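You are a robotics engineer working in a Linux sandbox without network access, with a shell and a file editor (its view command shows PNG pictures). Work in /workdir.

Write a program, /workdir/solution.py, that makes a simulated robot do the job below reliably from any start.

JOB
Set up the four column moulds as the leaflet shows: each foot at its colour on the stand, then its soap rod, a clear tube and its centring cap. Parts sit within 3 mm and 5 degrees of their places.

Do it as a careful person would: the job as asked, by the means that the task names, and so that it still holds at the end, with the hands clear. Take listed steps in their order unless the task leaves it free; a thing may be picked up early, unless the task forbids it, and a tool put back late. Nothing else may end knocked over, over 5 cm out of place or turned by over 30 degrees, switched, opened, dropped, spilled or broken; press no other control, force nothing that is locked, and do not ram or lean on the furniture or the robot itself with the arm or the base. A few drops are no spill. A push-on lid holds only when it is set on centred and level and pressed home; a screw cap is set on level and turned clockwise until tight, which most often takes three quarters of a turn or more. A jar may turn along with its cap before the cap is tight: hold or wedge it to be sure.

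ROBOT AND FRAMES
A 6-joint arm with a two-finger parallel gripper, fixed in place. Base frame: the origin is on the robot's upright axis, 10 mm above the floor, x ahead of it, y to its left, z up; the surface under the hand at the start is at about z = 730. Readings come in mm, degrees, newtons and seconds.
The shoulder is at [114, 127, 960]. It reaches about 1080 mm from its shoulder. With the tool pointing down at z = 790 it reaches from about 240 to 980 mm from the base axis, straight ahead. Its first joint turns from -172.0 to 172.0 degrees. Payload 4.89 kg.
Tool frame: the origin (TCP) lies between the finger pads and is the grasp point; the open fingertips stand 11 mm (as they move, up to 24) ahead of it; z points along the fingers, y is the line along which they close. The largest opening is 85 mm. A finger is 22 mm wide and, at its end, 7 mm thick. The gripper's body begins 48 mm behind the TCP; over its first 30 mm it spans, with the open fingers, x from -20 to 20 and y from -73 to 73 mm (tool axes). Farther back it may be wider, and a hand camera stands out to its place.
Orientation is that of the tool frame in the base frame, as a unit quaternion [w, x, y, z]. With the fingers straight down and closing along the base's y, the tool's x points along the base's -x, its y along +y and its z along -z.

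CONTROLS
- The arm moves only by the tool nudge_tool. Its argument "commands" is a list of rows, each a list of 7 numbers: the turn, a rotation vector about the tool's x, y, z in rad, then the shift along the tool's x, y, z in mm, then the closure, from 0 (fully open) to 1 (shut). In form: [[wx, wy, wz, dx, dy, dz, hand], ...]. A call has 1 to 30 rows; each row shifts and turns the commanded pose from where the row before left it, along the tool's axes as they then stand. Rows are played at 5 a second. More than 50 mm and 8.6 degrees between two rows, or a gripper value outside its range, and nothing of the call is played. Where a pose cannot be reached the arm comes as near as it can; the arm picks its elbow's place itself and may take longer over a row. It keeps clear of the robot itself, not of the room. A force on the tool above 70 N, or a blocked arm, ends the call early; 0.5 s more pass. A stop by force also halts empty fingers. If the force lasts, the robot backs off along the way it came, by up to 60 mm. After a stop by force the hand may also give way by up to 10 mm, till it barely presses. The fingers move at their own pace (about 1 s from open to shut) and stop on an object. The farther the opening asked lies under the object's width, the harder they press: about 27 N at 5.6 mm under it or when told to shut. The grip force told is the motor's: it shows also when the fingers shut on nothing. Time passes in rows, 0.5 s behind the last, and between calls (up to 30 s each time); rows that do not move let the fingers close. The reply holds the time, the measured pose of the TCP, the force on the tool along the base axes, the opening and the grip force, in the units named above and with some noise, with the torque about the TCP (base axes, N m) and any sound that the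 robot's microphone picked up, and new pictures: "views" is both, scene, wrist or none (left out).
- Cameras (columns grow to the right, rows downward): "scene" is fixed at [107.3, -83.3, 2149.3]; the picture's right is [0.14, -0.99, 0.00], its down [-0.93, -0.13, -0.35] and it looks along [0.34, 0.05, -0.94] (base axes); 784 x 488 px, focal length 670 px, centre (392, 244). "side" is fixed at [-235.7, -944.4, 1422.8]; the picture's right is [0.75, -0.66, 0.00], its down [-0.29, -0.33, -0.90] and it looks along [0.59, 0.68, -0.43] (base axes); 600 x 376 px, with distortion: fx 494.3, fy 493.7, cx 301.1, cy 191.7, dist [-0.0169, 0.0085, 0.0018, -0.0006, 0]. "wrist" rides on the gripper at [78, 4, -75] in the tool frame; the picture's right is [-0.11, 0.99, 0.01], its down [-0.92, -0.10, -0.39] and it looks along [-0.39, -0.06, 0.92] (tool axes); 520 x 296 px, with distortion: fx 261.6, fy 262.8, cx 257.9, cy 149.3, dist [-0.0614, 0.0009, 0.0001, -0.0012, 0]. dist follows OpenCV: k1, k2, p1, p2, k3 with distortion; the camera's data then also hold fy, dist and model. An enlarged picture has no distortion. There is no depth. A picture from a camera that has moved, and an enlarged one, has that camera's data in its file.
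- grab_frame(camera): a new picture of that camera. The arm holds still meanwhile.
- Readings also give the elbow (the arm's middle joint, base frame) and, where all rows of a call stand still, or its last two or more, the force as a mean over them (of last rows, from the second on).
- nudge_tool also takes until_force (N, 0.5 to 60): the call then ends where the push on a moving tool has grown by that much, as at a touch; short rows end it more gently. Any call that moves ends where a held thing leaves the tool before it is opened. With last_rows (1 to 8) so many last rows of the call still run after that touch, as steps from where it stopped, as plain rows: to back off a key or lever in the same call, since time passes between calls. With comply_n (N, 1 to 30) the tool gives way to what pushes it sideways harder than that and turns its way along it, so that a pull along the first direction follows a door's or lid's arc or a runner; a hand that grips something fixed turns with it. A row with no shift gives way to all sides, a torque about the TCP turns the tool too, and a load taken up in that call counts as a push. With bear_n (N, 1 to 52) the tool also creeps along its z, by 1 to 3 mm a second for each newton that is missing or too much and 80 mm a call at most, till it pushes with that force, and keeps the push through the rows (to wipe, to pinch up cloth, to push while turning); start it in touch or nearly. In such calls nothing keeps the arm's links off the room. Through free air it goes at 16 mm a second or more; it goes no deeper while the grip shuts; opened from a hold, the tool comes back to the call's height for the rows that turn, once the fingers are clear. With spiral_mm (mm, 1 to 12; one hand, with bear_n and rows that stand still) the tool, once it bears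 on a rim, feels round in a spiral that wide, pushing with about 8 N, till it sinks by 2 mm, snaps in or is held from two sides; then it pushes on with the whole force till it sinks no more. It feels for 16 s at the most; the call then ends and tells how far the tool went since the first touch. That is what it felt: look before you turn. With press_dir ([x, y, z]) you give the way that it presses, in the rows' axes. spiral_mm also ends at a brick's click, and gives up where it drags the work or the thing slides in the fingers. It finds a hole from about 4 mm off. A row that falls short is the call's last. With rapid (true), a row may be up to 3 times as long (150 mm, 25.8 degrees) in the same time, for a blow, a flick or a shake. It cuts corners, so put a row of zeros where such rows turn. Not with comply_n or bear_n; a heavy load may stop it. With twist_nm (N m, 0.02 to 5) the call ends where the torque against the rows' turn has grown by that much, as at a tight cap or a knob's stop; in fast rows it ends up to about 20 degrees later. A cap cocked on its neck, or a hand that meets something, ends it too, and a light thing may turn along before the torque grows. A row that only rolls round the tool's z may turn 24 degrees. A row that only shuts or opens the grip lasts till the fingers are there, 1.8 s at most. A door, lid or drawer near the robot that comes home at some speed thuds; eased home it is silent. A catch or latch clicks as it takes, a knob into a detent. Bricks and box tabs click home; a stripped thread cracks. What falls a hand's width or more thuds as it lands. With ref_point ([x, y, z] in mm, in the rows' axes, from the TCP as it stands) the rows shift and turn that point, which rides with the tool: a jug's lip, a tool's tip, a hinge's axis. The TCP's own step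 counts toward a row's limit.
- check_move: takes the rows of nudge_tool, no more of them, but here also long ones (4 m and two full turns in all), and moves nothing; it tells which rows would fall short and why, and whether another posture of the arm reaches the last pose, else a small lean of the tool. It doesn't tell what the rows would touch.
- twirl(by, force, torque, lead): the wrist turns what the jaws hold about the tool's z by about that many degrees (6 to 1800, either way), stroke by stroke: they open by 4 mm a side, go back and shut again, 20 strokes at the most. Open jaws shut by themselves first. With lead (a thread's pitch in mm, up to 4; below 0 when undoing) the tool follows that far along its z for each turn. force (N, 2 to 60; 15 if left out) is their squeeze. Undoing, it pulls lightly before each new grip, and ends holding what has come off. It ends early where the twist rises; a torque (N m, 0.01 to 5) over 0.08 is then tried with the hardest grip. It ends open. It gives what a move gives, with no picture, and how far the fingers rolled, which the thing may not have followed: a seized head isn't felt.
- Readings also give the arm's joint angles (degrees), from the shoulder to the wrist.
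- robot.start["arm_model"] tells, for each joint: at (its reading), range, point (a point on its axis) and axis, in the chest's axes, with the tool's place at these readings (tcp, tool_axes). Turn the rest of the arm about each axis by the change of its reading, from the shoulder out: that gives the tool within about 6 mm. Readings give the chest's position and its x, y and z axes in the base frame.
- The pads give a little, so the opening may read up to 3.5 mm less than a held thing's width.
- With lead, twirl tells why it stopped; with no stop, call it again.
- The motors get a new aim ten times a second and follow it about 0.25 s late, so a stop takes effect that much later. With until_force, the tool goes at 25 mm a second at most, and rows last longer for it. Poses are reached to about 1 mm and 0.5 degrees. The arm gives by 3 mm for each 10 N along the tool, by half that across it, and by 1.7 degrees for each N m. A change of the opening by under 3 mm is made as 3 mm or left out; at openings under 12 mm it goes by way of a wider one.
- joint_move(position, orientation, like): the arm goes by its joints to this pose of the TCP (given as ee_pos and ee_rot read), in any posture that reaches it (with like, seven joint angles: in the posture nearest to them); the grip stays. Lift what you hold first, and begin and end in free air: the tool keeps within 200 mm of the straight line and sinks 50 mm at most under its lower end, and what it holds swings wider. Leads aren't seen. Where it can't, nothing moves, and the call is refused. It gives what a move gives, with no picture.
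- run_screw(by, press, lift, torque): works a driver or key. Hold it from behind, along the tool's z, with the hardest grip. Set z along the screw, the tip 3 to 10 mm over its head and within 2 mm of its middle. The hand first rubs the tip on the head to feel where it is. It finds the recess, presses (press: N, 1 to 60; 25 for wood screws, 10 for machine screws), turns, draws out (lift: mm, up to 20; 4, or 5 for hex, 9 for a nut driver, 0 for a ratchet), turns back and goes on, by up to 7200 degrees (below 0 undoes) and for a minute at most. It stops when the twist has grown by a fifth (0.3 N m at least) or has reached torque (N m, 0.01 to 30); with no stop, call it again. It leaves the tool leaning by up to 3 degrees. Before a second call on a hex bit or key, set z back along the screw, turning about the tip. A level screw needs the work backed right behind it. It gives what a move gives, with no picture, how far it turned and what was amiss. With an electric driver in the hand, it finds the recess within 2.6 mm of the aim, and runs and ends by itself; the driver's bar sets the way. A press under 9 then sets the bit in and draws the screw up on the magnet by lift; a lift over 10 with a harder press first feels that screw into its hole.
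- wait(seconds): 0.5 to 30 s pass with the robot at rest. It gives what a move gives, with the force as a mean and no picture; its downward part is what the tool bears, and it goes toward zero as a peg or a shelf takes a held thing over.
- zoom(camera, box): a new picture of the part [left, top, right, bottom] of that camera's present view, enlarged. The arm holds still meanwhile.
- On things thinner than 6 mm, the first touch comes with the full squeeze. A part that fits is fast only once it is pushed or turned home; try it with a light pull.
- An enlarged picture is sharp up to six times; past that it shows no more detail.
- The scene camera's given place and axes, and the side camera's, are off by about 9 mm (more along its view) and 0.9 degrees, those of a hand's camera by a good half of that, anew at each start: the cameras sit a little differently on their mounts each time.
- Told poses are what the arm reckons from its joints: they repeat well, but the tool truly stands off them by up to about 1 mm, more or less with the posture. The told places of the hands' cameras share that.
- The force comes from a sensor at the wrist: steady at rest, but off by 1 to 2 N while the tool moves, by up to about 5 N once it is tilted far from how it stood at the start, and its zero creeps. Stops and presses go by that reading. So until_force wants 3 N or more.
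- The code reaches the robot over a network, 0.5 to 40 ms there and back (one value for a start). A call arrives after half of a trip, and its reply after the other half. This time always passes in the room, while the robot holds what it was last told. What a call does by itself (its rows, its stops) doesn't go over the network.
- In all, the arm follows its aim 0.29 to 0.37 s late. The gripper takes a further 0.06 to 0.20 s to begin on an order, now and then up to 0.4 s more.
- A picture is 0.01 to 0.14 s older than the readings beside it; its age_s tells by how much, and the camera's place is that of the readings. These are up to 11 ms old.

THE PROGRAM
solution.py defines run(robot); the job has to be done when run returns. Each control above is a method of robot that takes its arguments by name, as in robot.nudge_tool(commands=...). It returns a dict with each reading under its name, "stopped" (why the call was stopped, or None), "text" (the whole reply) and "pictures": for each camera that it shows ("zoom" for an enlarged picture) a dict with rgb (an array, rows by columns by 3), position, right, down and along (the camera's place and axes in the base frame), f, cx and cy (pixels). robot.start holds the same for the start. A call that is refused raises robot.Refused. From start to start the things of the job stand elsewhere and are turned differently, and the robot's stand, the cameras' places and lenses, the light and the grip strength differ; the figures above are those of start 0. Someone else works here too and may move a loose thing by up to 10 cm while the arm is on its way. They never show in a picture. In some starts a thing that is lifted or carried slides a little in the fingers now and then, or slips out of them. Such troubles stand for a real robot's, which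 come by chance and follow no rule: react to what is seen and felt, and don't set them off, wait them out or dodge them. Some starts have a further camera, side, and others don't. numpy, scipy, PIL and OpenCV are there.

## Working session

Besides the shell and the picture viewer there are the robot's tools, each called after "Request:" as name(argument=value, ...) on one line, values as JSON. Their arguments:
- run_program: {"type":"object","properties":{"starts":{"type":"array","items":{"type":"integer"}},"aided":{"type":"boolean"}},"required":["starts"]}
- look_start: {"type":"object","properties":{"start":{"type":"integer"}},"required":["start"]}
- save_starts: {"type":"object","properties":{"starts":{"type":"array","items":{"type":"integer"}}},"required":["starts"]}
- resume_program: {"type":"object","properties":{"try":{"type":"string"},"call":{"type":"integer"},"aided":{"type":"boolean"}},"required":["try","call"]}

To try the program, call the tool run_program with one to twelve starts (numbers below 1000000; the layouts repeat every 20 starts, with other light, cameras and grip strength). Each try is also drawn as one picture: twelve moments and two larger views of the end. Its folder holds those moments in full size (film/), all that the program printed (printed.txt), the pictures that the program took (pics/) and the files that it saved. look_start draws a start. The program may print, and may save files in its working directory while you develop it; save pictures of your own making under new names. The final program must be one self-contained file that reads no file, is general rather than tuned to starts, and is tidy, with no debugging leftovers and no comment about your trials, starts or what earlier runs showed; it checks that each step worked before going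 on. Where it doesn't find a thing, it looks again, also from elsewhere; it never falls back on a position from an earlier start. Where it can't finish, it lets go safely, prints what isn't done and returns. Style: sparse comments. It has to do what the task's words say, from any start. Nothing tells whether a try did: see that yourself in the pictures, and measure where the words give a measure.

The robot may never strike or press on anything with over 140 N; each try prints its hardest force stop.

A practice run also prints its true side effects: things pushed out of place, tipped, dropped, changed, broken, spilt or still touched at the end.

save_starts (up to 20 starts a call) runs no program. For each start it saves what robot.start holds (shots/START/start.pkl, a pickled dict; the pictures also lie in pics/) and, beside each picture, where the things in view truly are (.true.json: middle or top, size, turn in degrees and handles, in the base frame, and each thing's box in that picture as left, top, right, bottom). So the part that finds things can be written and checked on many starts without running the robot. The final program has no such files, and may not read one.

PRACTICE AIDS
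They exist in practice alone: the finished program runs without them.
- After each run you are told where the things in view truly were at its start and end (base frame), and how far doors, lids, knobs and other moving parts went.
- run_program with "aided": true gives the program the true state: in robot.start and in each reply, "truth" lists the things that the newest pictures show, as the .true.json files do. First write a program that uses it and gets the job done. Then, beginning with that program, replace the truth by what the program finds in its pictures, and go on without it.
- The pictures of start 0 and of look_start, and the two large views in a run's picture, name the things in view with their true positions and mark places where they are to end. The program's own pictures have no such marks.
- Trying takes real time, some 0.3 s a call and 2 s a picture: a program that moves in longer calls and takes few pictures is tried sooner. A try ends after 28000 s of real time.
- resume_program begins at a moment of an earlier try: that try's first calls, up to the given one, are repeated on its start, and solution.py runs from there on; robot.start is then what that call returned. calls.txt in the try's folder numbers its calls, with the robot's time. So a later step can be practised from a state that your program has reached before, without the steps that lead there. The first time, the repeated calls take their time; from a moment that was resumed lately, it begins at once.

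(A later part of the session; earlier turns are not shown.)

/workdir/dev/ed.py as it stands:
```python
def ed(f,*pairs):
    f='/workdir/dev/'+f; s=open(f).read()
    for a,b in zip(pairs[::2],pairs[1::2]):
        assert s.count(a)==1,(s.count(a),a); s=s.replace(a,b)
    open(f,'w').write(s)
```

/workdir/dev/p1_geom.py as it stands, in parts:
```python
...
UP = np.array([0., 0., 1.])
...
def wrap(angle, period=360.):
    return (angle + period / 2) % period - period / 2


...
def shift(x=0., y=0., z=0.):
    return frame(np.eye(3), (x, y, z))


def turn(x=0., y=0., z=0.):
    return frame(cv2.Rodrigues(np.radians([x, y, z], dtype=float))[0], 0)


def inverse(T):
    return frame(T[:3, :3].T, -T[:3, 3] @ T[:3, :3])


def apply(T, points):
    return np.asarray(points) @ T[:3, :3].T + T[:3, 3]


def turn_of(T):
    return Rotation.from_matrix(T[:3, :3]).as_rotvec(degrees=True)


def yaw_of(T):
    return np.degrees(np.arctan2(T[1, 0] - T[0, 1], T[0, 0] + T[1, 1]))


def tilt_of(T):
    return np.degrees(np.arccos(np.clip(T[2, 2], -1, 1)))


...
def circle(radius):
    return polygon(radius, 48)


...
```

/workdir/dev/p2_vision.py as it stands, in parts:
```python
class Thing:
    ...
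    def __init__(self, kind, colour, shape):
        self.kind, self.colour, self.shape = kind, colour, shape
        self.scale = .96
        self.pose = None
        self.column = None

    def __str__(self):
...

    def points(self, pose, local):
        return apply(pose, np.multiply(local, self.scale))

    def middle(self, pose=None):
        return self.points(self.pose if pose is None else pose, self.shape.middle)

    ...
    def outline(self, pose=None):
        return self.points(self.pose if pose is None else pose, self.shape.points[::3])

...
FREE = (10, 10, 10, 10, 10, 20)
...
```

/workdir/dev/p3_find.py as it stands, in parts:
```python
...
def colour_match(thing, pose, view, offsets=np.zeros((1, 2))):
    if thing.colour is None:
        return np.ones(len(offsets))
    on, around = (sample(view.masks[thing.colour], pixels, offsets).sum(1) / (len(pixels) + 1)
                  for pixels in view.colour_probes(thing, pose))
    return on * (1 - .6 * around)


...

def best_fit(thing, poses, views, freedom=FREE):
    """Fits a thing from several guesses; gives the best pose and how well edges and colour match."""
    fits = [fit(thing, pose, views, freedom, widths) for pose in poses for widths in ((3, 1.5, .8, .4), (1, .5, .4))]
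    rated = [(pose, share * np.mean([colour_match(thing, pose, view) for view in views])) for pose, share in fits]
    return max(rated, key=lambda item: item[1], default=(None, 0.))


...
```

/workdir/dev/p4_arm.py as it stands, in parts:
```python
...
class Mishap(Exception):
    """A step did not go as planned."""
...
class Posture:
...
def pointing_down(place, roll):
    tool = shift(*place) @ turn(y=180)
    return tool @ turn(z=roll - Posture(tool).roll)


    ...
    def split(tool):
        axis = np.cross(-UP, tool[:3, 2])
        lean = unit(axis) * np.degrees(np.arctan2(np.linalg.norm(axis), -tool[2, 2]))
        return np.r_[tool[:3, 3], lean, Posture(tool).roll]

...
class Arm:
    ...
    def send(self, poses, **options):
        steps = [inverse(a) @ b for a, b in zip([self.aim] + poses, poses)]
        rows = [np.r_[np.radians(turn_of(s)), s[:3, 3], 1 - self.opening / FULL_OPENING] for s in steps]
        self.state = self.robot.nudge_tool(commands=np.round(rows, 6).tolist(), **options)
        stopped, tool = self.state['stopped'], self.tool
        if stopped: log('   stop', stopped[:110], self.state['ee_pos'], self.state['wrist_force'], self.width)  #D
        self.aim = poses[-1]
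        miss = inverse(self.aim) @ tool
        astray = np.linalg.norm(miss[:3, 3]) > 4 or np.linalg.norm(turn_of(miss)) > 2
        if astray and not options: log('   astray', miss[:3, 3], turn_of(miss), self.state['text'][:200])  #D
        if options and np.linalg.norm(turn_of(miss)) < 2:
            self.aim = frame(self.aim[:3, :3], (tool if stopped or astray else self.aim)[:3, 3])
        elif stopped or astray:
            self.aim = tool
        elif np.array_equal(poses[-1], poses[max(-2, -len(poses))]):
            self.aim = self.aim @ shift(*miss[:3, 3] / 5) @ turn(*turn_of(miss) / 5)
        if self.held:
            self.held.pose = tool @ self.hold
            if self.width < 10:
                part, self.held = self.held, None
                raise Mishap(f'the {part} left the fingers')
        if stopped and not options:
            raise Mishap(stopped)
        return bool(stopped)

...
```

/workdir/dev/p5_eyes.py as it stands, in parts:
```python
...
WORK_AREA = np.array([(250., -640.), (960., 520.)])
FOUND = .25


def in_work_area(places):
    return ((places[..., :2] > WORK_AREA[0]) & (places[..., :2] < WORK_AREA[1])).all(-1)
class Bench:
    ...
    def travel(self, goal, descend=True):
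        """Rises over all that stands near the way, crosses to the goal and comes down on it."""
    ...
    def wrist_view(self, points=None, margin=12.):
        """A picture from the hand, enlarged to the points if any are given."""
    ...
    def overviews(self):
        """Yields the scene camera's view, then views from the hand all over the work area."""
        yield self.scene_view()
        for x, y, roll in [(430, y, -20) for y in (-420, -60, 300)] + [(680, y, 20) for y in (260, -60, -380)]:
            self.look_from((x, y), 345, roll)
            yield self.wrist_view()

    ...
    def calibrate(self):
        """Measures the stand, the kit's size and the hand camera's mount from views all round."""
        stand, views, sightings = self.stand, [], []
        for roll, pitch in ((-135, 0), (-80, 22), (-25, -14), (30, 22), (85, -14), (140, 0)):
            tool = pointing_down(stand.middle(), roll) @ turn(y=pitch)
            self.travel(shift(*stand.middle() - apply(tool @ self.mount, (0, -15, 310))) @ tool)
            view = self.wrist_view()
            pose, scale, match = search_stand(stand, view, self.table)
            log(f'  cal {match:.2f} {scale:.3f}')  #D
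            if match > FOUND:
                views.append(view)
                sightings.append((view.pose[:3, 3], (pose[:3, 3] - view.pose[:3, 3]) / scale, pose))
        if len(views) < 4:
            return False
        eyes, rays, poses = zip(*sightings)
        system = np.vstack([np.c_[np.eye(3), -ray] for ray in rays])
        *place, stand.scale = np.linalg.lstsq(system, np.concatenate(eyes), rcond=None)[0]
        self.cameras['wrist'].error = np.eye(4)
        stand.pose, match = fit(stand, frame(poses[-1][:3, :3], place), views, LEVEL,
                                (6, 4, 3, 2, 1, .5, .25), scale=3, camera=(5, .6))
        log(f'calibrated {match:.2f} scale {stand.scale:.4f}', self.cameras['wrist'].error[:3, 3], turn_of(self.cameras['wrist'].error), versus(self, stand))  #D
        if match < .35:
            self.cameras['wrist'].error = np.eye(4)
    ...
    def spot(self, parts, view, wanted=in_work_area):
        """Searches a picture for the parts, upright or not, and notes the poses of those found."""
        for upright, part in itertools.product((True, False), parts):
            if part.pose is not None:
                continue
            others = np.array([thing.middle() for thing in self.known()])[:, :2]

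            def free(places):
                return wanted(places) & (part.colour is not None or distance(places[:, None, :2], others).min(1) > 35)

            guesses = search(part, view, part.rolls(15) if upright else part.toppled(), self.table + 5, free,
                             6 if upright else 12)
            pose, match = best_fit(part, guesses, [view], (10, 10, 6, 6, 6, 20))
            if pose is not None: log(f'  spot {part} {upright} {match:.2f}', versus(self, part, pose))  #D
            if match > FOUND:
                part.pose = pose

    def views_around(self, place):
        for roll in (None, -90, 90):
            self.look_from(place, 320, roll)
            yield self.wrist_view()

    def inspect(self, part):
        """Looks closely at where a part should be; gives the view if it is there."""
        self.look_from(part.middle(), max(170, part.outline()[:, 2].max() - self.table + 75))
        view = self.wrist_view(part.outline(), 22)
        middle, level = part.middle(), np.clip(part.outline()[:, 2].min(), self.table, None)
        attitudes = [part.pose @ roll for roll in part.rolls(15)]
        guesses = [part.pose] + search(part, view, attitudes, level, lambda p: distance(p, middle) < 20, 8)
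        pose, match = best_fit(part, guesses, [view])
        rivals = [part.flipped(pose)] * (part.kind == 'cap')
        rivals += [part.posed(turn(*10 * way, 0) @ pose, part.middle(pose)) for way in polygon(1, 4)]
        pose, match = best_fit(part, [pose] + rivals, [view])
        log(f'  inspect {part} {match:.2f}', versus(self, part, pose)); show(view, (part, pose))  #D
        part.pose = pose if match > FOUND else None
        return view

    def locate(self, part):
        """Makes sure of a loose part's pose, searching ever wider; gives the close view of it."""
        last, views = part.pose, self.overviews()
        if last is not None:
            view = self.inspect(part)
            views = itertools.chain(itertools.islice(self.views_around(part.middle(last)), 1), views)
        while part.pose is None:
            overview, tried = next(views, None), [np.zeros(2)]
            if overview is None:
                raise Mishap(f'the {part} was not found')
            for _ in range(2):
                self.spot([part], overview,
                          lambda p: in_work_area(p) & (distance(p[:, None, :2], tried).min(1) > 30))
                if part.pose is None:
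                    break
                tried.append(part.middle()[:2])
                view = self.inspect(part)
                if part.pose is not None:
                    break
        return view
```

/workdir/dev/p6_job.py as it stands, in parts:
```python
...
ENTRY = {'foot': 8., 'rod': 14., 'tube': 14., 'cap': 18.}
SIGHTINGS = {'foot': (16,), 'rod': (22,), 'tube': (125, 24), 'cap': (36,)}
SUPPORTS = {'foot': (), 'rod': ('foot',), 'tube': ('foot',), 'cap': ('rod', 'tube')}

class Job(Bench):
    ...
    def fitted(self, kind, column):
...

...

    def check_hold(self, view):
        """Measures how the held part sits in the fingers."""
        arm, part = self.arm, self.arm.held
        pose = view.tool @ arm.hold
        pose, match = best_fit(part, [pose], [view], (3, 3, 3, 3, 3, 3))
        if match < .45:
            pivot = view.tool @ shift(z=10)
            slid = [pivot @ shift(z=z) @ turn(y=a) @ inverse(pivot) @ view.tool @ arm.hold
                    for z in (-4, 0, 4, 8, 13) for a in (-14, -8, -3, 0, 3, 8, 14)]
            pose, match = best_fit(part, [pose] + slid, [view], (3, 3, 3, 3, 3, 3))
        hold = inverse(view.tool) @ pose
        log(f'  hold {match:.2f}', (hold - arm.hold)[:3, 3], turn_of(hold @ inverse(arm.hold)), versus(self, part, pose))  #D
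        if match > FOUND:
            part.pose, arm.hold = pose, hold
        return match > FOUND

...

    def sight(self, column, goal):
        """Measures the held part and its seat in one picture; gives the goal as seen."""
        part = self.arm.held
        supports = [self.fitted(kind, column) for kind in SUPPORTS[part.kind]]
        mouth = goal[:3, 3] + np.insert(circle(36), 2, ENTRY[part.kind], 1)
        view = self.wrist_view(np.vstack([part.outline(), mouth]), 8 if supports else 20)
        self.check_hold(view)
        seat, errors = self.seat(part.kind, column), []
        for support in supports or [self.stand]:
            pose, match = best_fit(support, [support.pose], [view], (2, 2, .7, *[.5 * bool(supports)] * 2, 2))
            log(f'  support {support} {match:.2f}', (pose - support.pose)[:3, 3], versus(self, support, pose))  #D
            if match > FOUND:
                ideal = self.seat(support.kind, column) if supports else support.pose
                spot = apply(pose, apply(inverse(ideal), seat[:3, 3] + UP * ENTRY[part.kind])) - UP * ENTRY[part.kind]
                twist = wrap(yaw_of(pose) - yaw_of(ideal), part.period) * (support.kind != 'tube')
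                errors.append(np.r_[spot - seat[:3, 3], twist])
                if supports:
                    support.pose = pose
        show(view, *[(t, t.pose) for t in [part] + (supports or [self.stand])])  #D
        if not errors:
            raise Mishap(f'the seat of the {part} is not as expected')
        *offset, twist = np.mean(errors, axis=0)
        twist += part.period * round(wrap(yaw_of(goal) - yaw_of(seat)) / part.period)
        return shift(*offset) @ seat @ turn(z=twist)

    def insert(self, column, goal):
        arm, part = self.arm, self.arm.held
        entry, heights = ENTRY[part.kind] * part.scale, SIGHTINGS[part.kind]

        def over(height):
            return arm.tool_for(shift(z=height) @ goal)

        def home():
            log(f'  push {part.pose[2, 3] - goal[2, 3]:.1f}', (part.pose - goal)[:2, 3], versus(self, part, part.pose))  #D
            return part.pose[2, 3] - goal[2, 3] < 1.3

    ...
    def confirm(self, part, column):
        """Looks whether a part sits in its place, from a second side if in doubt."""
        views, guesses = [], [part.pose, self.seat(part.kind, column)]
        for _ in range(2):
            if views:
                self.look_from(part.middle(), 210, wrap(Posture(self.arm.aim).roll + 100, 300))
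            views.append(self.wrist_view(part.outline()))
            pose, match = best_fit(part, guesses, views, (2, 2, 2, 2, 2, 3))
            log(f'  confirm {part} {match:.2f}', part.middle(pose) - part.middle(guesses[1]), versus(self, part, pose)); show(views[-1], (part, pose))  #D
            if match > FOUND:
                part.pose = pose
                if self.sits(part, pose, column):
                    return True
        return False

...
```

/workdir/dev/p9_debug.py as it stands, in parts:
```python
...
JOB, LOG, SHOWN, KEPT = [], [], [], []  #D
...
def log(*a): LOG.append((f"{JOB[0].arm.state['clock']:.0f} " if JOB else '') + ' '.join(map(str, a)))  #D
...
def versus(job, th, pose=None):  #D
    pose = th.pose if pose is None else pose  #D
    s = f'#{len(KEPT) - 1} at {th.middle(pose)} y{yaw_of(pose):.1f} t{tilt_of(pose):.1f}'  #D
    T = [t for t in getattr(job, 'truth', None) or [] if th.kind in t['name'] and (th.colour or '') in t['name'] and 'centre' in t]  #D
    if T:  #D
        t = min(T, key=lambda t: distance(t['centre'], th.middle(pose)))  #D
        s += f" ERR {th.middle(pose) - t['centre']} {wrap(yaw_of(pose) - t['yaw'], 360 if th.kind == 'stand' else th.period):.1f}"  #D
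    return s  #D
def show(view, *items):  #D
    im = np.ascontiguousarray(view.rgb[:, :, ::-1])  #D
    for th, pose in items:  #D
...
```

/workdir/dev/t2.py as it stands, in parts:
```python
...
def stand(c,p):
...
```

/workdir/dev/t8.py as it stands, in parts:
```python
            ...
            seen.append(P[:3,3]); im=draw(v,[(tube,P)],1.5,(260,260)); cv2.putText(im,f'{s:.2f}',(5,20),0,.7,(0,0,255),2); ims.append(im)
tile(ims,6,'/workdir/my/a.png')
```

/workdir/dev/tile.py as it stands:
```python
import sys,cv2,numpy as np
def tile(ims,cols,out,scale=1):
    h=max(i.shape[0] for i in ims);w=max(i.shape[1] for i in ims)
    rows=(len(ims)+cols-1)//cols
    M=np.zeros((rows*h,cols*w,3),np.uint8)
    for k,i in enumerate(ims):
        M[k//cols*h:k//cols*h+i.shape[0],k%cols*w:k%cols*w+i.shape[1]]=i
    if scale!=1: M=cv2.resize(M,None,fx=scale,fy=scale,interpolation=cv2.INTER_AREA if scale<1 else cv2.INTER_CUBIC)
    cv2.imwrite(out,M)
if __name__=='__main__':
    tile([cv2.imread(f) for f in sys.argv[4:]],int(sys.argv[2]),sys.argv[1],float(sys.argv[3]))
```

```bash
cd /workdir/dev && cat > sh.py <<'E'
import sys,pickle,cv2,glob
from tile import tile
d=pickle.load(open(sorted(glob.glob(f'/workdir/runs/*{sys.argv[1]}'))[-1]+'/debug.pkl','rb')); N=[]
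for a in sys.argv[2:]:
    a=[int(x) for x in a.split('-')]; N+=range(a[0],a[-1]+1)
S=dict(d['shown']); ims=[]
for n in N:
    if n in S: ims.append(cv2.imdecode(S[n],1))
    else:
        im=cv2.imdecode(d['kept'][n]['jpg'],1)[:,:,::-1].copy()
        if len(N)>1 and im.shape[1]>600: im=cv2.resize(im,(520,296),interpolation=cv2.INTER_AREA)
        cv2.putText(im,f'#{n}',(4,18),0,.6,(0,255,255),2); ims.append(im)
tile(ims,min(3,len(ims)),'/workdir/my/a.png')
E
sed -n 24,150p ../runs/008_start8/log.txt | cut -c1-170 | sed -E 's/ at \[[^]]*\]//'
```

```text
34   spot tube True 0.51 #6 y-2.0 t0.8 ERR [ 0.6 -3.8 -6.5] -3.0
34 == foot 0
51   inspect yellow foot 0.63 #7 y-96.0 t0.2 ERR [ 0.4 -0.0  2.0] 0.0
51   plan cost 2.3 lean 0 0 w 44.0
56   hover 0.72 [-0.1  0.1 -0.3] #8 y-96.0 t0.1 ERR [0.4 0.1 1.7] 0.0
60   grip 43.5 of 44.0 [0.1, -0.6, 0.8]
67   stand 0.58 [-0.2 -0.3  0.1]
67   hold 0.72 [-0.3 -0.6  1.0] [0.2 0.3 1.9] #10 y160.2 t0.2 ERR [-0.0 -0.6  1.2] 0.2
70   hold 0.67 [ 0.1 -0.0 -0.1] [0.1 0.1 0.0] #11 y161.7 t0.5 ERR [-0.3 -0.1  0.9] -0.3
70   support stand 0.69 [-0.0 -0.2  0.4] #11 y162.0 t0.0 ERR [-0.5 -0.5  0.7] 0.0
74    stop stopped in row 9: the force on the tool changed by as much as was asked; the commanded pose now lies on the ro [590.0, -290.8, 804.0] [0.0, -0.8, 1.0] 43.2
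74   push 0.5 [0.2 0.1] #11 y162.2 t0.3 ERR [ -0.5   0.0 -14.4] 0.2
77   confirm yellow foot 0.70 [ 0.4 -0.0  1.0] #12 y162.0 t0.1 ERR [-0.3 -0.0  1.8] -0.0
77 == foot 1
81   inspect red foot 0.67 #13 y47.8 t0.1 ERR [-0.4 -0.5  2.7] -0.2
81   plan cost 2.8 lean 0 0 w 44.0
86   hover 0.68 [ 0.3  0.0 -1.0] #14 y47.7 t0.1 ERR [-0.2 -0.5  1.7] -0.3
91   grip 43.5 of 44.0 [0.1, -0.5, 0.9]
96    stop stopped in row 15: the held thing left the tool; the commanded pose is now the measured one [459.7, -121.0, 938.9] [-0.1, -0.6, 0.2] 11.9
96    astray [126.3  92.4 -50.9] [-0.3  0.1 51.7] clock: 96.0
ee_pos: [459.7, -121.0, 938.9]
ee_rot: [0.001, 0.674, 0.739, 0.001]
wrist_force: [-0.1, -0.6, 0.2]
moment: [0.06, 0.0, -0.01]
gripper_width: 11.9
grasp_force: 1.5
joint angles: [-35.6, -5.
96 !! red column: stopped in row 15: the held thing left the tool; the commanded pose is now the measured one
100 !! While letting go: the red foot left the fingers
103 == foot 1
105   inspect red foot 0.00 #15 y49.6 t3.8 ERR [-69.5 189.1  30.8] -51.4
107   spot red foot True 0.45 #16 y101.1 t0.7 ERR [-0.1  1.4  3.9] 0.1
110   inspect red foot 0.66 #17 y101.0 t0.3 ERR [-0.5  0.2  1.0] -0.0
110   plan cost 2.3 lean 0 0 w 44.0
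116   hover 0.70 [ 0.1 -0.1  0.6] #18 y101.0 t0.3 ERR [-0.3  0.0  1.6] 0.0
121   grip 43.5 of 44.0 [0.1, 0.1, 1.0]
127   stand 0.57 [ 0.3 -0.3  0.2]
127   hold 0.65 [-0.3 -0.4  0.5] [0.1 0.0 0.0] #20 y161.8 t0.1 ERR [ 0.9 -0.8  0.9] -0.2
130   hold 0.65 [ 0.1  0.0 -0.1] [ 0.0  0.0 -0.0] #21 y161.8 t0.1 ERR [ 1.0 -0.9  1.1] -0.2
130   support stand 0.71 [0.8 0.0 0.3] #21 y162.0 t0.0 ERR [ 0.2 -0.2  0.6] -0.0
134    stop stopped in row 8: the force on the tool changed by as much as was asked; the commanded pose now lies on the ro [516.8, -266.7, 803.0] [0.4, -0.3, 2.0] 43.5
134   push 0.5 [ 0.7 -0.3] #21 y161.9 t0.1 ERR [  2.5  -1.2 -14.5] -0.1
137   confirm red foot 0.62 [ 0.7 -0.2  1.1] #22 y161.7 t0.4 ERR [-0.2 -0.2  1.9] -0.3
137 == foot 2
140   inspect purple foot 0.65 #23 y117.9 t0.2 ERR [-0.2 -0.2  2.2] -0.1
140   plan cost 2.3 lean 0 0 w 44.0
145   hover 0.73 [-0.0  0.1 -0.5] #24 y118.0 t0.2 ERR [-0.2 -0.1  1.6] 0.0
149   grip 43.5 of 44.0 [0.5, -0.6, 0.8]
155   stand 0.56 [0.6 0.1 0.1]
155   hold 0.66 [-0.2 -0.9  0.8] [-0.1  0.0  0.2] #26 y161.9 t0.1 ERR [ 0.1 -0.6  1.0] -0.1
159   hold 0.68 [ 0.1  0.0 -0.1] [-0.0  0.0 -0.0] #27 y161.9 t0.2 ERR [ 0.7 -0.4  1.4] -0.1
159   support stand 0.69 [0.7 0.0 0.1] #27 y161.9 t0.0 ERR [ 0.2 -0.3  0.4] -0.1
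162    stop stopped in row 9: the force on the tool changed by as much as was asked; the commanded pose now lies on the ro [440.7, -242.1, 802.9] [0.6, -0.7, 0.8] 43.5
162   push 0.4 [-0.4  0.2] #27 y161.9 t0.2 ERR [  1.3   0.4 -14.8] -0.1
165   confirm purple foot 0.66 [-0.0  0.4  0.8] #28 y161.8 t0.1 ERR [-0.0 -0.4  1.6] -0.2
165 == foot 3
169   inspect green foot 0.65 #29 y-169.4 t0.1 ERR [ 0.1 -0.1  2.2] -0.4
169   plan cost 2.1 lean 0 0 w 44.0
173   hover 0.75 [ 0.0  0.1 -0.2] #30 y-169.4 t0.1 ERR [ 0.2 -0.1  2.0] -0.4
178   grip 43.5 of 44.0 [-0.2, 0.0, 1.0]
182   stand 0.57 [0.4 0.1 0.0]
182   hold 0.74 [-0.1 -0.5  0.9] [ 0.1  0.1 -0.1] #32 y162.1 t0.3 ERR [-0.5 -0.9  0.9] 0.1
186   hold 0.71 [0.0 0.0 0.0] [-0.0  0.1  0.0] #33 y162.1 t0.3 ERR [ 0.5 -0.8  0.7] 0.1
186   support stand 0.59 [ 0.7 -0.1  0.5] #33 y162.0 t0.0 ERR [ 0.2 -0.4  0.8] 0.0
189    stop stopped in row 5: the force on the tool changed by as much as was asked; the commanded pose now lies on the ro [368.5, -217.9, 809.2] [-0.6, -0.2, 1.1] 43.5
189   push 5.9 [0.7 0.5] #33 y162.0 t0.2 ERR [ 1.2 -0.5 -8.8] -0.0
191    stop stopped in row 6: the force on the tool changed by as much as was asked; the commanded pose now lies on the ro [367.8, -218.9, 803.2] [-0.3, -0.5, 1.8] 43.5
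191   push -0.1 [ 0.0 -0.5] #33 y162.0 t0.0 ERR [  0.6  -1.4 -14.8] -0.0
194   confirm green foot 0.69 [ 0.4 -0.1  1.3] #34 y162.0 t0.4 ERR [-0.7  0.1  2.1] -0.0
194 == rod 0
197   inspect yellow rod 0.57 #35 y18.6 t0.1 ERR [-1.0 -0.5  2.9] -0.4
197   plan cost 0.1 lean 0 0 w 25.3
199   hover 0.58 [ 0.2 -0.3 -0.8] #36 y18.7 t0.0 ERR [-0.9 -0.8  2.1] -0.3
205   grip 25.2 of 25.3 [-0.1, -0.4, 1.2]
210   stand 0.62 [ 0.2 -0.5  0.1]
210   hold 0.48 [-0.3 -0.1  1.3] [-0.2  0.3 -0.1] #38 y18.2 t0.5 ERR [-0.8 -1.6  0.5] 0.2
211   hold 0.44 [-0.0 -0.1 -0.1] [ 0.0 -0.0  0.1] #39 y18.1 t0.3 ERR [-1.6 -1.3  0.4] 0.1
211   support yellow foot 0.36 [-0.8  0.2  0.7] #39 y161.6 t0.4 ERR [-1.0  0.1  2.5] -0.4
217    stop stopped in row 12: the force on the tool changed by as much as was asked; the commanded pose now lies on the r [590.3, -289.1, 882.5] [0.2, -0.4, 0.8] 25.2
217   push -1.5 [0.2 0.1] #39 y17.6 t0.2 ERR [ -1.9  -0.7 -21.1] -0.4
220   confirm yellow rod 0.47 [-0.1  0.1  0.6] #40 y161.8 t0.0 ERR [-0.8 -0.9  1.3] -0.2
220 == rod 1
222   inspect red rod 0.57 #41 y-0.2 t0.0 ERR [-0.1  0.2  2.5] -0.2
222   plan cost 0.4 lean 0 0 w 23.2
227   hover 0.49 [ 0.3 -0.2 -0.6] #42 y0.6 t0.1 ERR [ 0.2 -0.0  1.9] 0.6
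232   grip 23.2 of 23.2 [0.1, -0.5, 1.3]
240   stand 0.73 [-0.0 -0.1  0.2]
240   hold 0.46 [ 0.3 -0.7  0.6] [0.3 0.2 0.3] #44 y161.7 t0.4 ERR [-0.5 -0.5  0.8] -0.3
242   hold 0.45 [0.0 0.1 0.1] [-0.0  0.1  0.1] #45 y162.2 t0.2 ERR [-0.3 -1.1  1.3] 0.2
242   support red foot 0.42 [-0.9  0.2  0.8] #45 y161.8 t0.7 ERR [-1.0  0.0  2.6] -0.2
246    stop stopped in row 12: the force on the tool changed by as much as was asked; the commanded pose now lies on the r [515.4, -265.9, 883.3] [0.2, -0.2, 1.3] 23.2
246   push -1.4 [0.8 0.0] #45 y162.1 t0.2 ERR [ -0.2  -1.0 -19.8] 0.1
250   confirm red rod 0.48 [0.2 0.2 1.1] #46 y162.7 t0.3 ERR [-0.7 -0.7  1.8] -0.3
250 == rod 2
253   inspect purple rod 0.63 #47 y-2.2 t0.9 ERR [-0.1 -0.5  3.3] -0.2
253   plan cost 0.2 lean 1 0 w 21.6
255   hover 0.64 [ 0.5 -0.5 -1.4] #48 y-2.2 t1.0 ERR [ 0.4 -0.9  1.9] -0.2
260   grip 21.5 of 21.6 [0.0, -0.5, 1.2]
265   stand 0.72 [ 0.1 -0.1  0.3]
265   hold 0.50 [ 1.8 -0.6  0.6] [0.0 1.2 0.2] #50 y41.7 t1.2 ERR [-0.2 -0.7  0.6] -0.3
267   hold 0.48 [-0.1  0.0  0.1] [-0.0 -0.0 -0.0] #51 y42.1 t0.3 ERR [-0.2 -1.0  0.8] 0.1
267   support purple foot 0.41 [-0.2  0.1  0.3] #51 y162.3 t0.3 ERR [-0.3 -0.4  1.9] 0.3
271    stop stopped in row 12: the force on the tool changed by as much as was asked; the commanded pose now lies on the r [441.3, -242.4, 882.8] [0.1, -0.8, 1.3] 21.5
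271   push -0.7 [ 0.3 -0.4] #51 y42.0 t0.3 ERR [ -0.2  -0.9 -20.9] 0.0
275   confirm purple rod 0.49 [-0.2  0.1  1.0] #52 y162.4 t0.1 ERR [-0.3 -0.7  1.7] 0.4
275 == rod 3
277   inspect green rod 0.57 #53 y144.2 t2.1 ERR [ 0.8 -1.2  3.4] 1.2
277   plan cost 0.5 lean 2 0 w 15.8
281   hover 0.58 [-1.1  0.4 -1.7] #54 y143.4 t0.1 ERR [-0.3 -0.8  1.7] 0.4
287   grip 15.7 of 15.8 [0.3, -0.4, 1.3]
292   stand 0.58 [0.5 0.2 0.4]
292   hold 0.42 [ 0.4 -0.6  1.4] [-0.4  0.6  0.3] #56 y161.6 t0.8 ERR [ 0.0 -0.5  0.8] -0.4
294   hold 0.41 [ 0.1 -0.2 -0.3] [ 0.1 -0.2 -0.2] #57 y162.3 t0.0 ERR [ 0.2 -1.1  0.4] 0.3
294   support green foot 0.44 [0.1 0.5 0.4] #57 y162.0 t0.3 ERR [-0.7  0.6  2.4] -0.0
299   push -1.7 [0.1 0.1] #57 y161.8 t0.2 ERR [  0.5  -1.5 -22.3] -0.2
303   confirm green rod 0.45 [0.8 0.0 0.4] #58 y161.9 t0.1 ERR [-0.4 -0.7  1.1] -0.1
303 == tube 0
306   inspect tube 0.58 #59 y-1.4 t0.3 ERR [-0.6 -0.6  0.7] -1.4
306   plan cost 0.1 lean 0 0 w 51.2
310   hover 0.59 [0.1 0.1 0.3] #60 y-1.5 t0.3 ERR [-0.5 -0.4  1.0] -1.5
316   grip 50.8 of 51.2 [-0.2, -0.6, 1.2]
320   stand 0.64 [ 0.5 -0.4  0.2]
320   hold 0.52 [-0.4  0.4  0.4] [-0.1  0.1 -0.5] #62 y-2.4 t0.2 ERR [ 0.3 -1.0  0.9] -0.4
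322   hold 0.48 [-0.1  0.2  0.2] [-0.1  0.0 -0.3] #63 y-2.6 t0.2 ERR [ 0.6 -0.5 -0.4] -0.6
322   support yellow foot 0.40 [-0.2  0.2  0.5] #63 y161.8 t0.1 ERR [-1.4  0.4  3.0] -0.2
327   hold 0.51 [ 0.3 -0.1 -0.1] [ 0.0  0.2 -0.4] #64 y-2.8 t0.0 ERR [ 0.4 -0.3  0.7] 0.2
327   support yellow foot 0.16 [ 0.4 -0.4  0.1] #64 y161.4 t0.6 ERR [-0.9  0.1  3.0] -0.6
```

```bash
cd /workdir/dev && grep calibrated ../runs/008_start8/log.txt; python3 sh.py start8 9 11 16 39 57 62 63 64 61
```

```text
27 calibrated 0.60 scale 0.9993 [-2.4 -2.4 -2.7] [ 0.4  0.3 -0.1] #5 at [ 480.5 -247.3  755.4] y162.0 t0.0 ERR [-0.5 -0.3  0.4] -0.0
```

View /workdir/my/a.png

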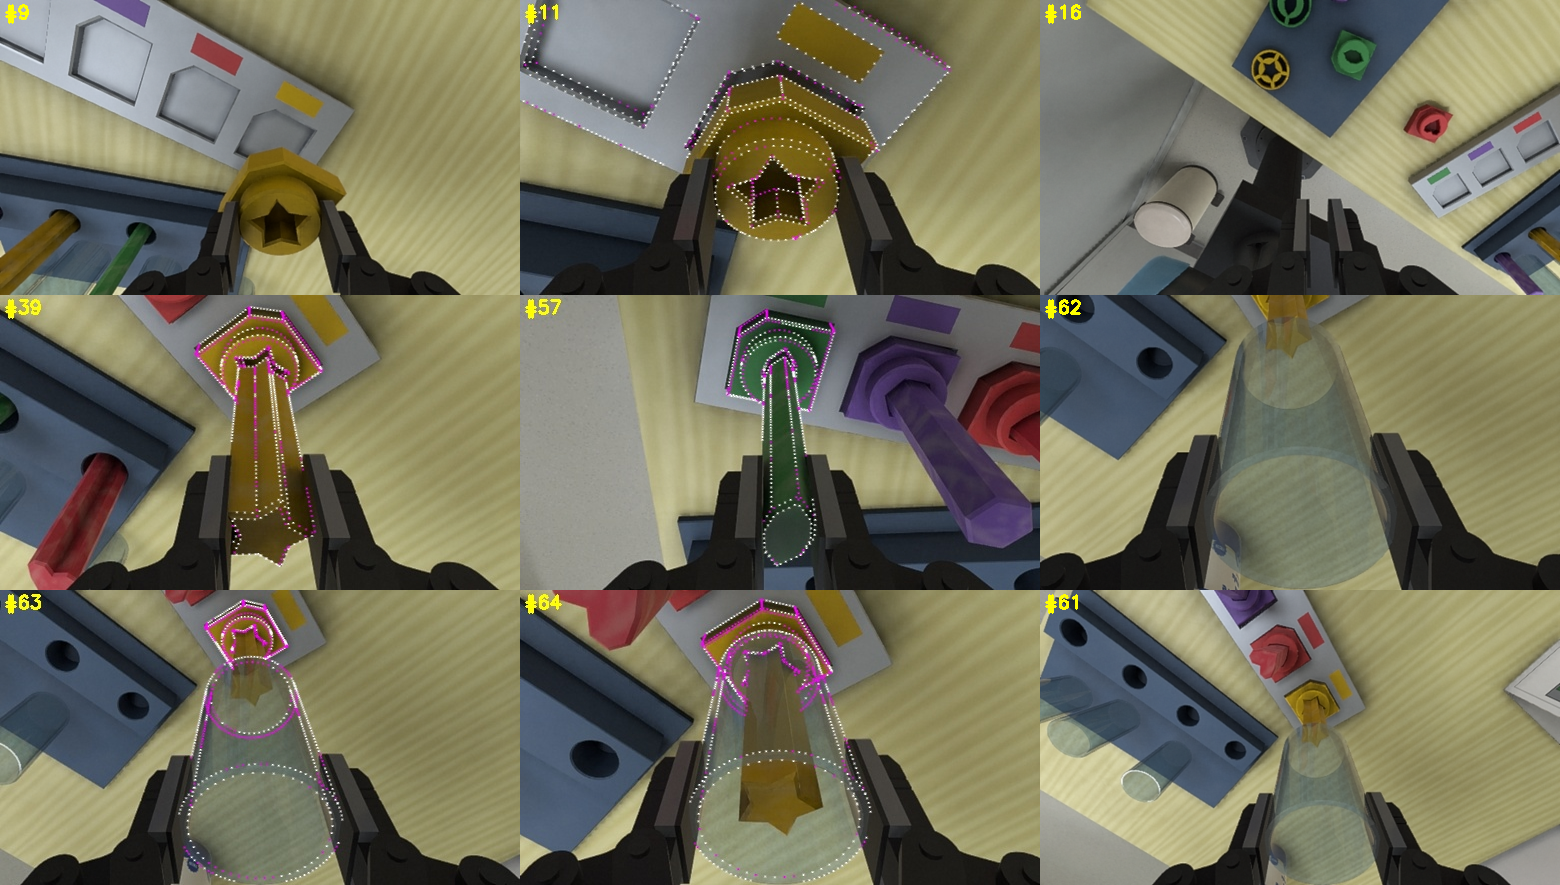

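```bash
cd /workdir/dev && python3 - <<'E'
from ed import ed
ed('p2_vision.py','''        self.pose = None
        self.column = None
''','''        self.pose = self.last_place = self.column = None
''','''    def points(self, pose, local):''','''    def lose(self):
        self.last_place, self.pose = self.middle(), None

    def points(self, pose, local):''')
ed('p3_find.py','''def best_fit(thing, poses, views, freedom=FREE):''','''def best_fit(thing, poses, views, freedom=FREE, colour=True):''',
'''    rated = [(pose, share * np.mean([colour_match(thing, pose, view) for view in views])) for pose, share in fits]
    return max(rated, key''','''    if colour:
        fits = [(pose, share * np.mean([colour_match(thing, pose, view) for view in views])) for pose, share in fits]
    return max(fits, key''')
ed('p4_arm.py','''            if self.width < 10:
                part, self.held = self.held, None
''','''            if self.width < 10 or 'left the tool' in (stopped or ''):
                part, self.held = self.held, None
                part.lose()
''',"log('   stop', stopped[:110],","log('   stop', stopped[11:45],",
"        if astray and not options: log('   astray', miss[:3, 3], turn_of(miss), self.state['text'][:200])","        if astray and not options and not stopped: log('   astray', miss[:3, 3], turn_of(miss), repr(self.state['text'][-200:]))")
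ed('p5_eyes.py','''        for roll, pitch in ((-135, 0), (-80, 22), (-25, -14), (30, 22), (85, -14), (140, 0)):
            tool = pointing_down(stand.middle(), roll) @ turn(y=pitch)
            self.travel(shift(*stand.middle() - apply(tool @ self.mount, (0, -15, 310))) @ tool)
            view = self.wrist_view()
''','''        for roll, pitch, aside, away in CALIBRATION_VIEWS:
            tool = pointing_down(stand.middle(), roll) @ turn(y=pitch)
            self.travel(shift(*stand.middle() - apply(tool @ self.mount, (aside, -15, away))) @ tool)
            view = self.wrist_view(stand.outline(), 35)
''','''FOUND = .25
''','''FOUND = .25
CALIBRATION_VIEWS = ((-130, 0, 0, 290), (-85, 22, 130, 440), (-85, 22, -130, 440), (-30, -14, 0, 330),
                     (15, 22, 0, 290), (65, -10, 120, 450), (65, -10, -120, 450), (130, 0, 0, 290))
''','if len(views) < 4:','if len(views) < 6:',
'''        part.pose = pose if match > FOUND else None
        return view
''','''        if match > FOUND:
            part.pose = pose
        else:
            part.lose()
        return view
''','''        last, views = part.pose, self.overviews()
        if last is not None:
            view = self.inspect(part)
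            views = itertools.chain(itertools.islice(self.views_around(part.middle(last)), 1), views)
''','''        view = None if part.pose is None else self.inspect(part)
        nearby = [] if part.last_place is None else itertools.islice(self.views_around(part.last_place), 1)
        views = itertools.chain(nearby, self.overviews())
''','(10, 10, 6, 6, 6, 20)','(10, 10, 6, 2, 2, 20)')
s=open('p6_job.py').read()
a=s.index('    def sight('); b=s.index('    def insert(')
s=s[:a]+'''    def sight(self, column, goal):
        """Measures the held part and its seat in the same pictures; gives the goal as seen."""
        part = self.arm.held
        seat = self.seat(part.kind, column)
        mouth = seat[:3, 3] + UP * ENTRY[part.kind]
        views = [self.wrist_view(part.outline()), self.wrist_view(mouth + np.insert(circle(40), 2, 0, 1))]
        self.check_hold(*views)
        errors = []
        for kind in SUPPORTS[part.kind]:
            support = self.stand if kind == 'stand' else self.fitted(kind, column)
            ideal, tilt = (support.pose, 0) if kind == 'stand' else (self.seat(kind, column), .5)
            pose, match = best_fit(support, [support.pose], views, (2, 2, .3, tilt, tilt, 2), colour=False)
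            log(f'  support {support} {match:.2f}', apply(pose @ inverse(ideal), mouth) - mouth, versus(self, support, pose))  #D
            if match > .35:
                twist = wrap(yaw_of(pose) - yaw_of(ideal), part.period) * (kind != 'tube')
                errors.append(np.r_[apply(pose @ inverse(ideal), mouth) - mouth, twist])
        show(views[1], (part, part.pose), (support, pose))  #D
        if not errors:
            raise Mishap(f'the seat of the {part} is not as expected')
        *offset, twist = np.mean(errors, axis=0)
        twist += part.period * round(wrap(yaw_of(goal) - yaw_of(seat)) / part.period)
        return shift(*offset) @ seat @ turn(z=twist)

'''+s[b:]
open('p6_job.py','w').write(s)
ed('p6_job.py',"SUPPORTS = {'foot': (), 'rod': ('foot',), 'tube': ('foot',),","SUPPORTS = {'foot': ('stand',), 'rod': ('stand', 'foot'), 'tube': ('stand', 'foot'),",
'def check_hold(self, view):','def check_hold(self, view, *more):',
"best_fit(part, [pose], [view], (3, 3, 3, 3, 3, 3))","best_fit(part, [pose], [view, *more], (3, 3, 3, 3, 3, 3), colour=False)",
"best_fit(part, [pose] + slid, [view], (3, 3, 3, 3, 3, 3))","best_fit(part, [pose] + slid, [view, *more], (3, 3, 3, 3, 3, 3), colour=False)",
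"best_fit(part, guesses, views, (2, 2, 2, 2, 2, 3))","best_fit(part, guesses, views, (2, 2, 2, 2, 2, 3), colour=False)",
"(part.pose - goal)[:2, 3], versus(self, part, part.pose))","(part.pose - goal)[:2, 3])")
ed('p9_debug.py',"""    s = f'#{len(KEPT) - 1} at {th.middle(pose)} y{yaw_of(pose):.1f} t{tilt_of(pose):.1f}'""","""    s = f'#{len(KEPT) - 1} t{tilt_of(pose):.1f}'""",
"    return s  #D","    return s if T else s + f' at {th.middle(pose)} y{yaw_of(pose):.1f}'  #D")
E
./build.sh
```

```text
1350 ../solution.py
```

Request:
run_program(starts=[8,2], aided=true)

```text
start 8: the program ran to its end; ended at 533 s after 356 calls; force stops 0; side effects: none; picture: runs/009_start8/film.png
truly, at the start (base frame, mm): column mould stand middle [481.0, -247.0, 755.0], turned 162.0 degrees; yellow mould foot middle [549.0, 60.0, 769.0], turned -96.0 degrees; yellow soap star rod middle [389.0, -411.0, 809.0], turned -53.0 degrees; clear mould tube middle [314.0, -509.0, 797.0], turned 76.0 degrees; yellow centring cap middle [386.0, 177.0, 760.0], turned -160.0 degrees; red mould foot middle [379.0, 97.0, 769.0], turned 48.0 degrees; red soap heart rod middle [550.0, -417.0, 809.0], turned 0.0 degrees; clear mould tube middle [384.0, -496.0, 797.0], turned 6.0 degrees; red centring cap middle [672.0, 225.0, 757.0], turned 21.0 degrees; purple mould foot middle [644.0, 11.0, 769.0], turned 118.0 degrees; purple soap hexagon rod middle [308.0, -410.0, 809.0], turned -2.0 degrees; clear mould tube middle [479.0, -504.0, 797.0], turned -118.0 degrees; purple centring cap middle [541.0, 149.0, 760.0], turned 29.0 degrees; green mould foot middle [466.0, 82.0, 769.0], turned -169.0 degrees; green soap leaf rod middle [468.0, -413.0, 809.0], turned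 143.0 degrees; clear mould tube middle [582.0, -521.0, 797.0], turned -75.0 degrees
truly, at the end (base frame, mm): column mould stand middle [481.0, -247.0, 755.0], turned 162.0 degrees; yellow mould foot middle [589.0, -291.0, 774.0], turned 162.0 degrees; yellow soap star rod middle [590.0, -289.0, 831.0], turned -54.0 degrees; clear mould tube middle [367.0, -218.0, 822.0], turned 114.0 degrees; yellow centring cap middle [589.0, -290.0, 865.0], turned 162.0 degrees; red mould foot middle [516.0, -267.0, 774.0], turned 162.0 degrees; red soap heart rod middle [516.0, -267.0, 831.0], turned 162.0 degrees; clear mould tube middle [441.0, -242.0, 822.0], turned -31.0 degrees; red centring cap middle [516.0, -268.0, 865.0], turned 162.0 degrees; purple mould foot middle [441.0, -242.0, 774.0], turned 162.0 degrees; purple soap hexagon rod middle [441.0, -243.0, 831.0], turned 42.0 degrees; clear mould tube middle [516.0, -267.0, 822.0], turned -109.0 degrees; purple centring cap middle [441.0, -242.0, 865.0], turned 42.0 degrees; green mould foot middle [367.0, -218.0, 774.0], turned 162.0 degrees; green soap leaf rod middle [367.0, -218.0, 831.0], turned 162.0 degrees; clear mould tube middle [589.0, -291.0, 822.0], turned -66.0 degrees
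All four moulds are set up.

start 2: the program ran to its end; ended at 649 s after 403 calls; force stops 1, the hardest at 70 N; side effects: none; picture: runs/009_start2/film.png
truly, at the start (base frame, mm): column mould stand middle [593.0, -86.0, 742.0], turned 85.0 degrees; yellow mould foot middle [681.0, 243.0, 756.0], turned -142.0 degrees; yellow soap star rod middle [505.0, -300.0, 794.0], turned -25.0 degrees; clear mould tube middle [351.0, -431.0, 775.0], turned -110.0 degrees; yellow centring cap middle [429.0, 281.0, 748.0], turned -3.0 degrees; red mould foot middle [383.0, 128.0, 748.0], turned 88.0 degrees; red soap heart rod middle [655.0, -317.0, 794.0], turned -32.0 degrees; clear mould tube middle [500.0, -382.0, 782.0], turned -136.0 degrees; red centring cap middle [515.0, 291.0, 748.0], turned -22.0 degrees; purple mould foot middle [601.0, 215.0, 756.0], turned 81.0 degrees; purple soap hexagon rod middle [429.0, -294.0, 794.0], turned -157.0 degrees; clear mould tube middle [574.0, -390.0, 782.0], turned 171.0 degrees; purple centring cap middle [697.0, 327.0, 748.0], turned -100.0 degrees; green mould foot middle [522.0, 216.0, 756.0], turned 158.0 degrees; green soap leaf rod middle [579.0, -308.0, 794.0], turned -48.0 degrees; clear mould tube middle [721.0, -471.0, 756.0], turned 52.0 degrees
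truly, at the end (base frame, mm): column mould stand middle [593.0, -86.0, 742.0], turned 85.0 degrees; yellow mould foot middle [575.0, -196.0, 761.0], turned 85.0 degrees; yellow soap star rod middle [575.0, -195.0, 814.0], turned 13.0 degrees; clear mould tube middle [594.0, 25.0, 806.0], turned -115.0 degrees; yellow centring cap middle [576.0, -196.0, 846.0], turned -131.0 degrees; red mould foot middle [582.0, -123.0, 761.0], turned 85.0 degrees; red soap heart rod middle [582.0, -123.0, 814.0], turned 85.0 degrees; clear mould tube middle [582.0, -123.0, 806.0], turned -156.0 degrees; red centring cap middle [582.0, -123.0, 847.0], turned 86.0 degrees; purple mould foot middle [588.0, -49.0, 761.0], turned 85.0 degrees; purple soap hexagon rod middle [587.0, -49.0, 814.0], turned 145.0 degrees; clear mould tube middle [576.0, -196.0, 806.0], turned 129.0 degrees; purple centring cap middle [588.0, -49.0, 847.0], turned 145.0 degrees; green mould foot middle [594.0, 25.0, 761.0], turned 85.0 degrees; green soap leaf rod middle [594.0, 24.0, 814.0], turned -95.0 degrees; clear mould tube middle [588.0, -48.0, 806.0], turned 24.0 degrees
purple column: the purple foot is no longer where it was
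purple column: stopped in row 15: the force on the tool passed its limit at 70 N (the readings are from after the stop); the commanded pose is now the measured one
purple column: the tube is no longer where it was
All four moulds are set up.
```

```bash
cd /workdir/dev && grep calibrated ../runs/009*/log.txt; grep -n -B14 -A6 '!! purple' ../runs/009_start2/log.txt | cut -c1-150; ls ../runs/009_start2
```

```text
../runs/009_start2/log.txt:37 calibrated 0.58 scale 0.9452 [ 2.4  0.2 -7.3] [ 0.1 -0.0  0.1] #7 t0.0 ERR [-0.2 -0.9  0.1] -0.0
../runs/009_start8/log.txt:34 calibrated 0.57 scale 0.9974 [-1.9 -2.6 -2.0] [ 0.3  0.2 -0.0] #7 t0.0 ERR [-0.5 -0.3  0.2] -0.1
41-93   plan cost 2.5 lean 0 0 w 41.6
42-96   hover 0.69 [ 0.2 -0.1 -0.9] #17 t0.2 ERR [ 0.5 -0.9  0.6] -0.1
43-102   grip 41.2 of 41.6 [0.4, 0.1, 0.1]
44-107   stand 0.53 [ 0.2 -0.0  0.1]
45-107   hold 0.66 [ 0.4  0.7 -0.2] [0.0 0.3 0.2] #19 t0.3 ERR [ 0.2 -1.0  0.6] -0.5
46-111   hold 0.69 [ 0.1  0.1 -0.1] [-0.1  0.0  0.0] #21 t0.2 ERR [-0.3 -0.9  0.4] -0.1
47-111   support stand 0.63 [ 0.1 -0.1 -0.0] #21 t0.0 ERR [-0.1 -1.0  0.1] 0.1
48-114    stop row 8: the force on the tool chang [582.6, -123.3, 788.7] [0.4, 0.0, 0.4] 41.2
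49-114   push 0.8 [ 0.0 -0.2]
50-118   confirm red foot 0.67 [-0.2 -0.0  1.4] #22 t0.3 ERR [-0.1 -0.0  0.8] -0.1
51-118 == foot 2
52-121   inspect purple foot 0.65 #23 t0.2 ERR [ 0.6 -0.3  1.7] 0.1
53-121   plan cost 3.1 lean 0 0 w 41.6
54-124   hover 0.00 [ 0.0 -0.0 -0.1] #24 t0.2 ERR [-59.4 -20.3   1.6] -0.9
55:124 !! purple column: the purple foot is no longer where it was
56-126 == foot 2
57-128   inspect purple foot 0.03 #25 t7.1 ERR [-39.5  -9.7  -7.0] -33.1
58-131   spot purple foot True 0.50 #26 t1.5 ERR [ 1.9 -1.4 -2.5] -2.1
59-134   inspect purple foot 0.67 #27 t0.3 ERR [ 0.5 -1.0  1.5] -0.3
60-134   plan cost 2.7 lean 0 0 w 41.6
61-138   hover 0.73 [ 0.2  0.0 -0.1] #28 t0.1 ERR [ 0.7 -0.9  1.4] -0.4
--
154-353   grip 47.6 of 48.4 [0.1, -0.1, 0.4]
155-358   stand 0.68 [-0.2 -0.5  0.1]
156-358   hold 0.41 [ 0.2  0.6 -1.1] [-0.6 -0.1 -0.4] #81 t0.4 ERR [-0.1 -0.4  0.6] 0.7
157-361   hold 0.48 [-0.1 -0.1  0.4] [ 0.1  0.2 -0.3] #83 t0.5 ERR [-0.7 -0.8 -0.1] 0.5
158-361   support stand 0.52 [-0.2 -0.3 -0.2] #83 t0.0 ERR [-0.3 -1.3 -0.1] -0.1
159-361   support red foot 0.51 [-0.2 -0.0  1.4] #83 t0.2 ERR [-0.2 -0.1  0.9] 0.1
160-366   hold 0.53 [ 0.1 -0.1 -0.0] [ 0.1 -0.0  0.2] #85 t0.3 ERR [ 0.0 -1.1  0.1] 0.8
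161-366   support stand 0.60 [-0.0 -0.4 -0.2] #85 t0.0 ERR [-0.2 -1.3 -0.1] -0.0
162-366   support red foot 0.44 [-0.0  0.3  1.4] #85 t0.3 ERR [-0.0  0.2  0.8] 0.1
163-371    stop row 12: the force on the tool chan [583.2, -123.5, 842.2] [0.8, 0.3, 0.0] 47.6
164-371   push -0.5 [ 0.8 -0.5]
165-374   confirm tube 0.55 [ 0.2 -0.3 -0.4] #86 t0.3 ERR [ 0.3 -0.3 -0.6] 0.7
166-374 == tube 2
167-378    stop row 15: the force on the tool pass [945.2, 127.6, 916.5] [-2.3, -0.5, 0.4] 58.4
168:378 !! purple column: stopped in row 15: the force on the tool passed its limit at 70 N (the readings are from after the stop); the commanded pose
169-380 == tube 2
170-382    astray [ 1.3  0.2 -4.6] [-0.5 -0.4 -0.4] "ints allow a turn about the tool's z of: [120.0, -220.0]\nchest position: [-0.7, -0.0, 960.1]\nch
171-382   inspect tube 0.15 #87 t6.5 ERR [356.9 229.2 -25.5] -6.7
172-384    astray [-2.4  0.4  4.0] [0.7 0.4 0.4] "3.0]\njoints allow a turn about the tool's z of: [120.0, -220.0]\nchest position: [-0.3, -0.0, 960.1
173-384   spot tube True 0.21 #88 t0.4 ERR [370.6  -7.3 -28.7] 2.4
174-384   spot tube False 0.31 #88 t92.0 ERR [339.0 260.8 -52.8] -7.0
175-395   inspect tube 0.29 #89 t86.0 ERR [340.1 265.2 -39.9] 6.6
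176-395   plan cost 29.3 lean 34 60 w 48.4
177-399    astray [ 6.0 -0.5 -7.6] [-1.6  0.4 -0.9] "oints allow a turn about the tool's z of: [60.0, -280.0]\nchest position: [-0.5, -0.0, 960.1]\nch
178-399   hover 0.14 [ 0.3 -0.4 -1.4] #90 t93.8 ERR [340.3 264.8 -41.3] -5.0
179:399 !! purple column: the tube is no longer where it was
180-401    astray [-5.8  1.5  8.5] [ 1.6 -0.4  1.0] "240.1]\njoints allow a turn about the tool's z of: [60.0, -280.0]\nchest position: [0.0, -0.1, 95
181-401 == tube 2
182-404   inspect tube 0.17 #91 t88.6 ERR [358.3 257.2 -38.5] -4.8
183-406   spot tube True 0.43 #92 t0.2 ERR [-30.8 103.7 -26.7] 5.5
184-410   inspect tube 0.16 #93 t1.5 ERR [-25.4  84.8 -24.4] 2.9
185-410   spot tube True 0.27 #93 t2.7 ERR [149.9 434.6 -37.4] -4.8
calls.txt
debug.pkl
film
film.png
log.txt
pics
printed.txt
solution.py
```

```bash
cd /workdir/dev; grep -n 'spot tube\|inspect tube\|plan cost.* w 48\|hover.*t9' ../runs/009_start2/log.txt | cut -c1-120; python3 sh.py 009_start2 87-95
```

```text
23:43   spot tube True 0.60 #8 t0.4 ERR [-0.5 -2.6 -0.5] 7.3
24:43   spot tube True 0.58 #8 t0.3 ERR [-1.3 -2.0 -0.9] 0.1
25:43   spot tube True 0.49 #8 t0.5 ERR [ 0.9 -0.7  4.2] 5.9
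26:43   spot tube True 0.27 #8 t0.9 ERR [373.1 516.6  -2.7] -6.4
135:310   inspect tube 0.56 #69 t0.2 ERR [ 0.3 -1.3 -0.6] -0.6
136:310   plan cost 0.2 lean 0 0 w 48.4
151:344   inspect tube 0.59 #78 t0.4 ERR [-0.4 -1.0 -0.6] 1.5
152:344   plan cost 0.2 lean 0 0 w 48.4
171:382   inspect tube 0.15 #87 t6.5 ERR [356.9 229.2 -25.5] -6.7
173:384   spot tube True 0.21 #88 t0.4 ERR [370.6  -7.3 -28.7] 2.4
174:384   spot tube False 0.31 #88 t92.0 ERR [339.0 260.8 -52.8] -7.0
175:395   inspect tube 0.29 #89 t86.0 ERR [340.1 265.2 -39.9] 6.6
176:395   plan cost 29.3 lean 34 60 w 48.4
178:399   hover 0.14 [ 0.3 -0.4 -1.4] #90 t93.8 ERR [340.3 264.8 -41.3] -5.0
182:404   inspect tube 0.17 #91 t88.6 ERR [358.3 257.2 -38.5] -4.8
183:406   spot tube True 0.43 #92 t0.2 ERR [-30.8 103.7 -26.7] 5.5
184:410   inspect tube 0.16 #93 t1.5 ERR [-25.4  84.8 -24.4] 2.9
185:410   spot tube True 0.27 #93 t2.7 ERR [149.9 434.6 -37.4] -4.8
186:415   inspect tube 0.14 #94 t1.0 ERR [167.4 428.7 -33.1] 1.4
187:422   spot tube True 0.24 #94 t1.1 ERR [355.5 246.2 -28.1] 4.8
188:422   spot tube False 0.69 #94 t89.6 ERR [ 0.5 -0.7  7.4] 0.3
189:438   inspect tube 0.64 #95 t90.1 ERR [-0.4 -1.1  0.6] -6.0
190:438   plan cost 34.0 lean 31 60 w 48.4
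218:483   inspect tube 0.64 #108 t0.2 ERR [-0.8 -1.7 -0.9] 4.9
219:483   plan cost 0.2 lean 0 0 w 48.4
```

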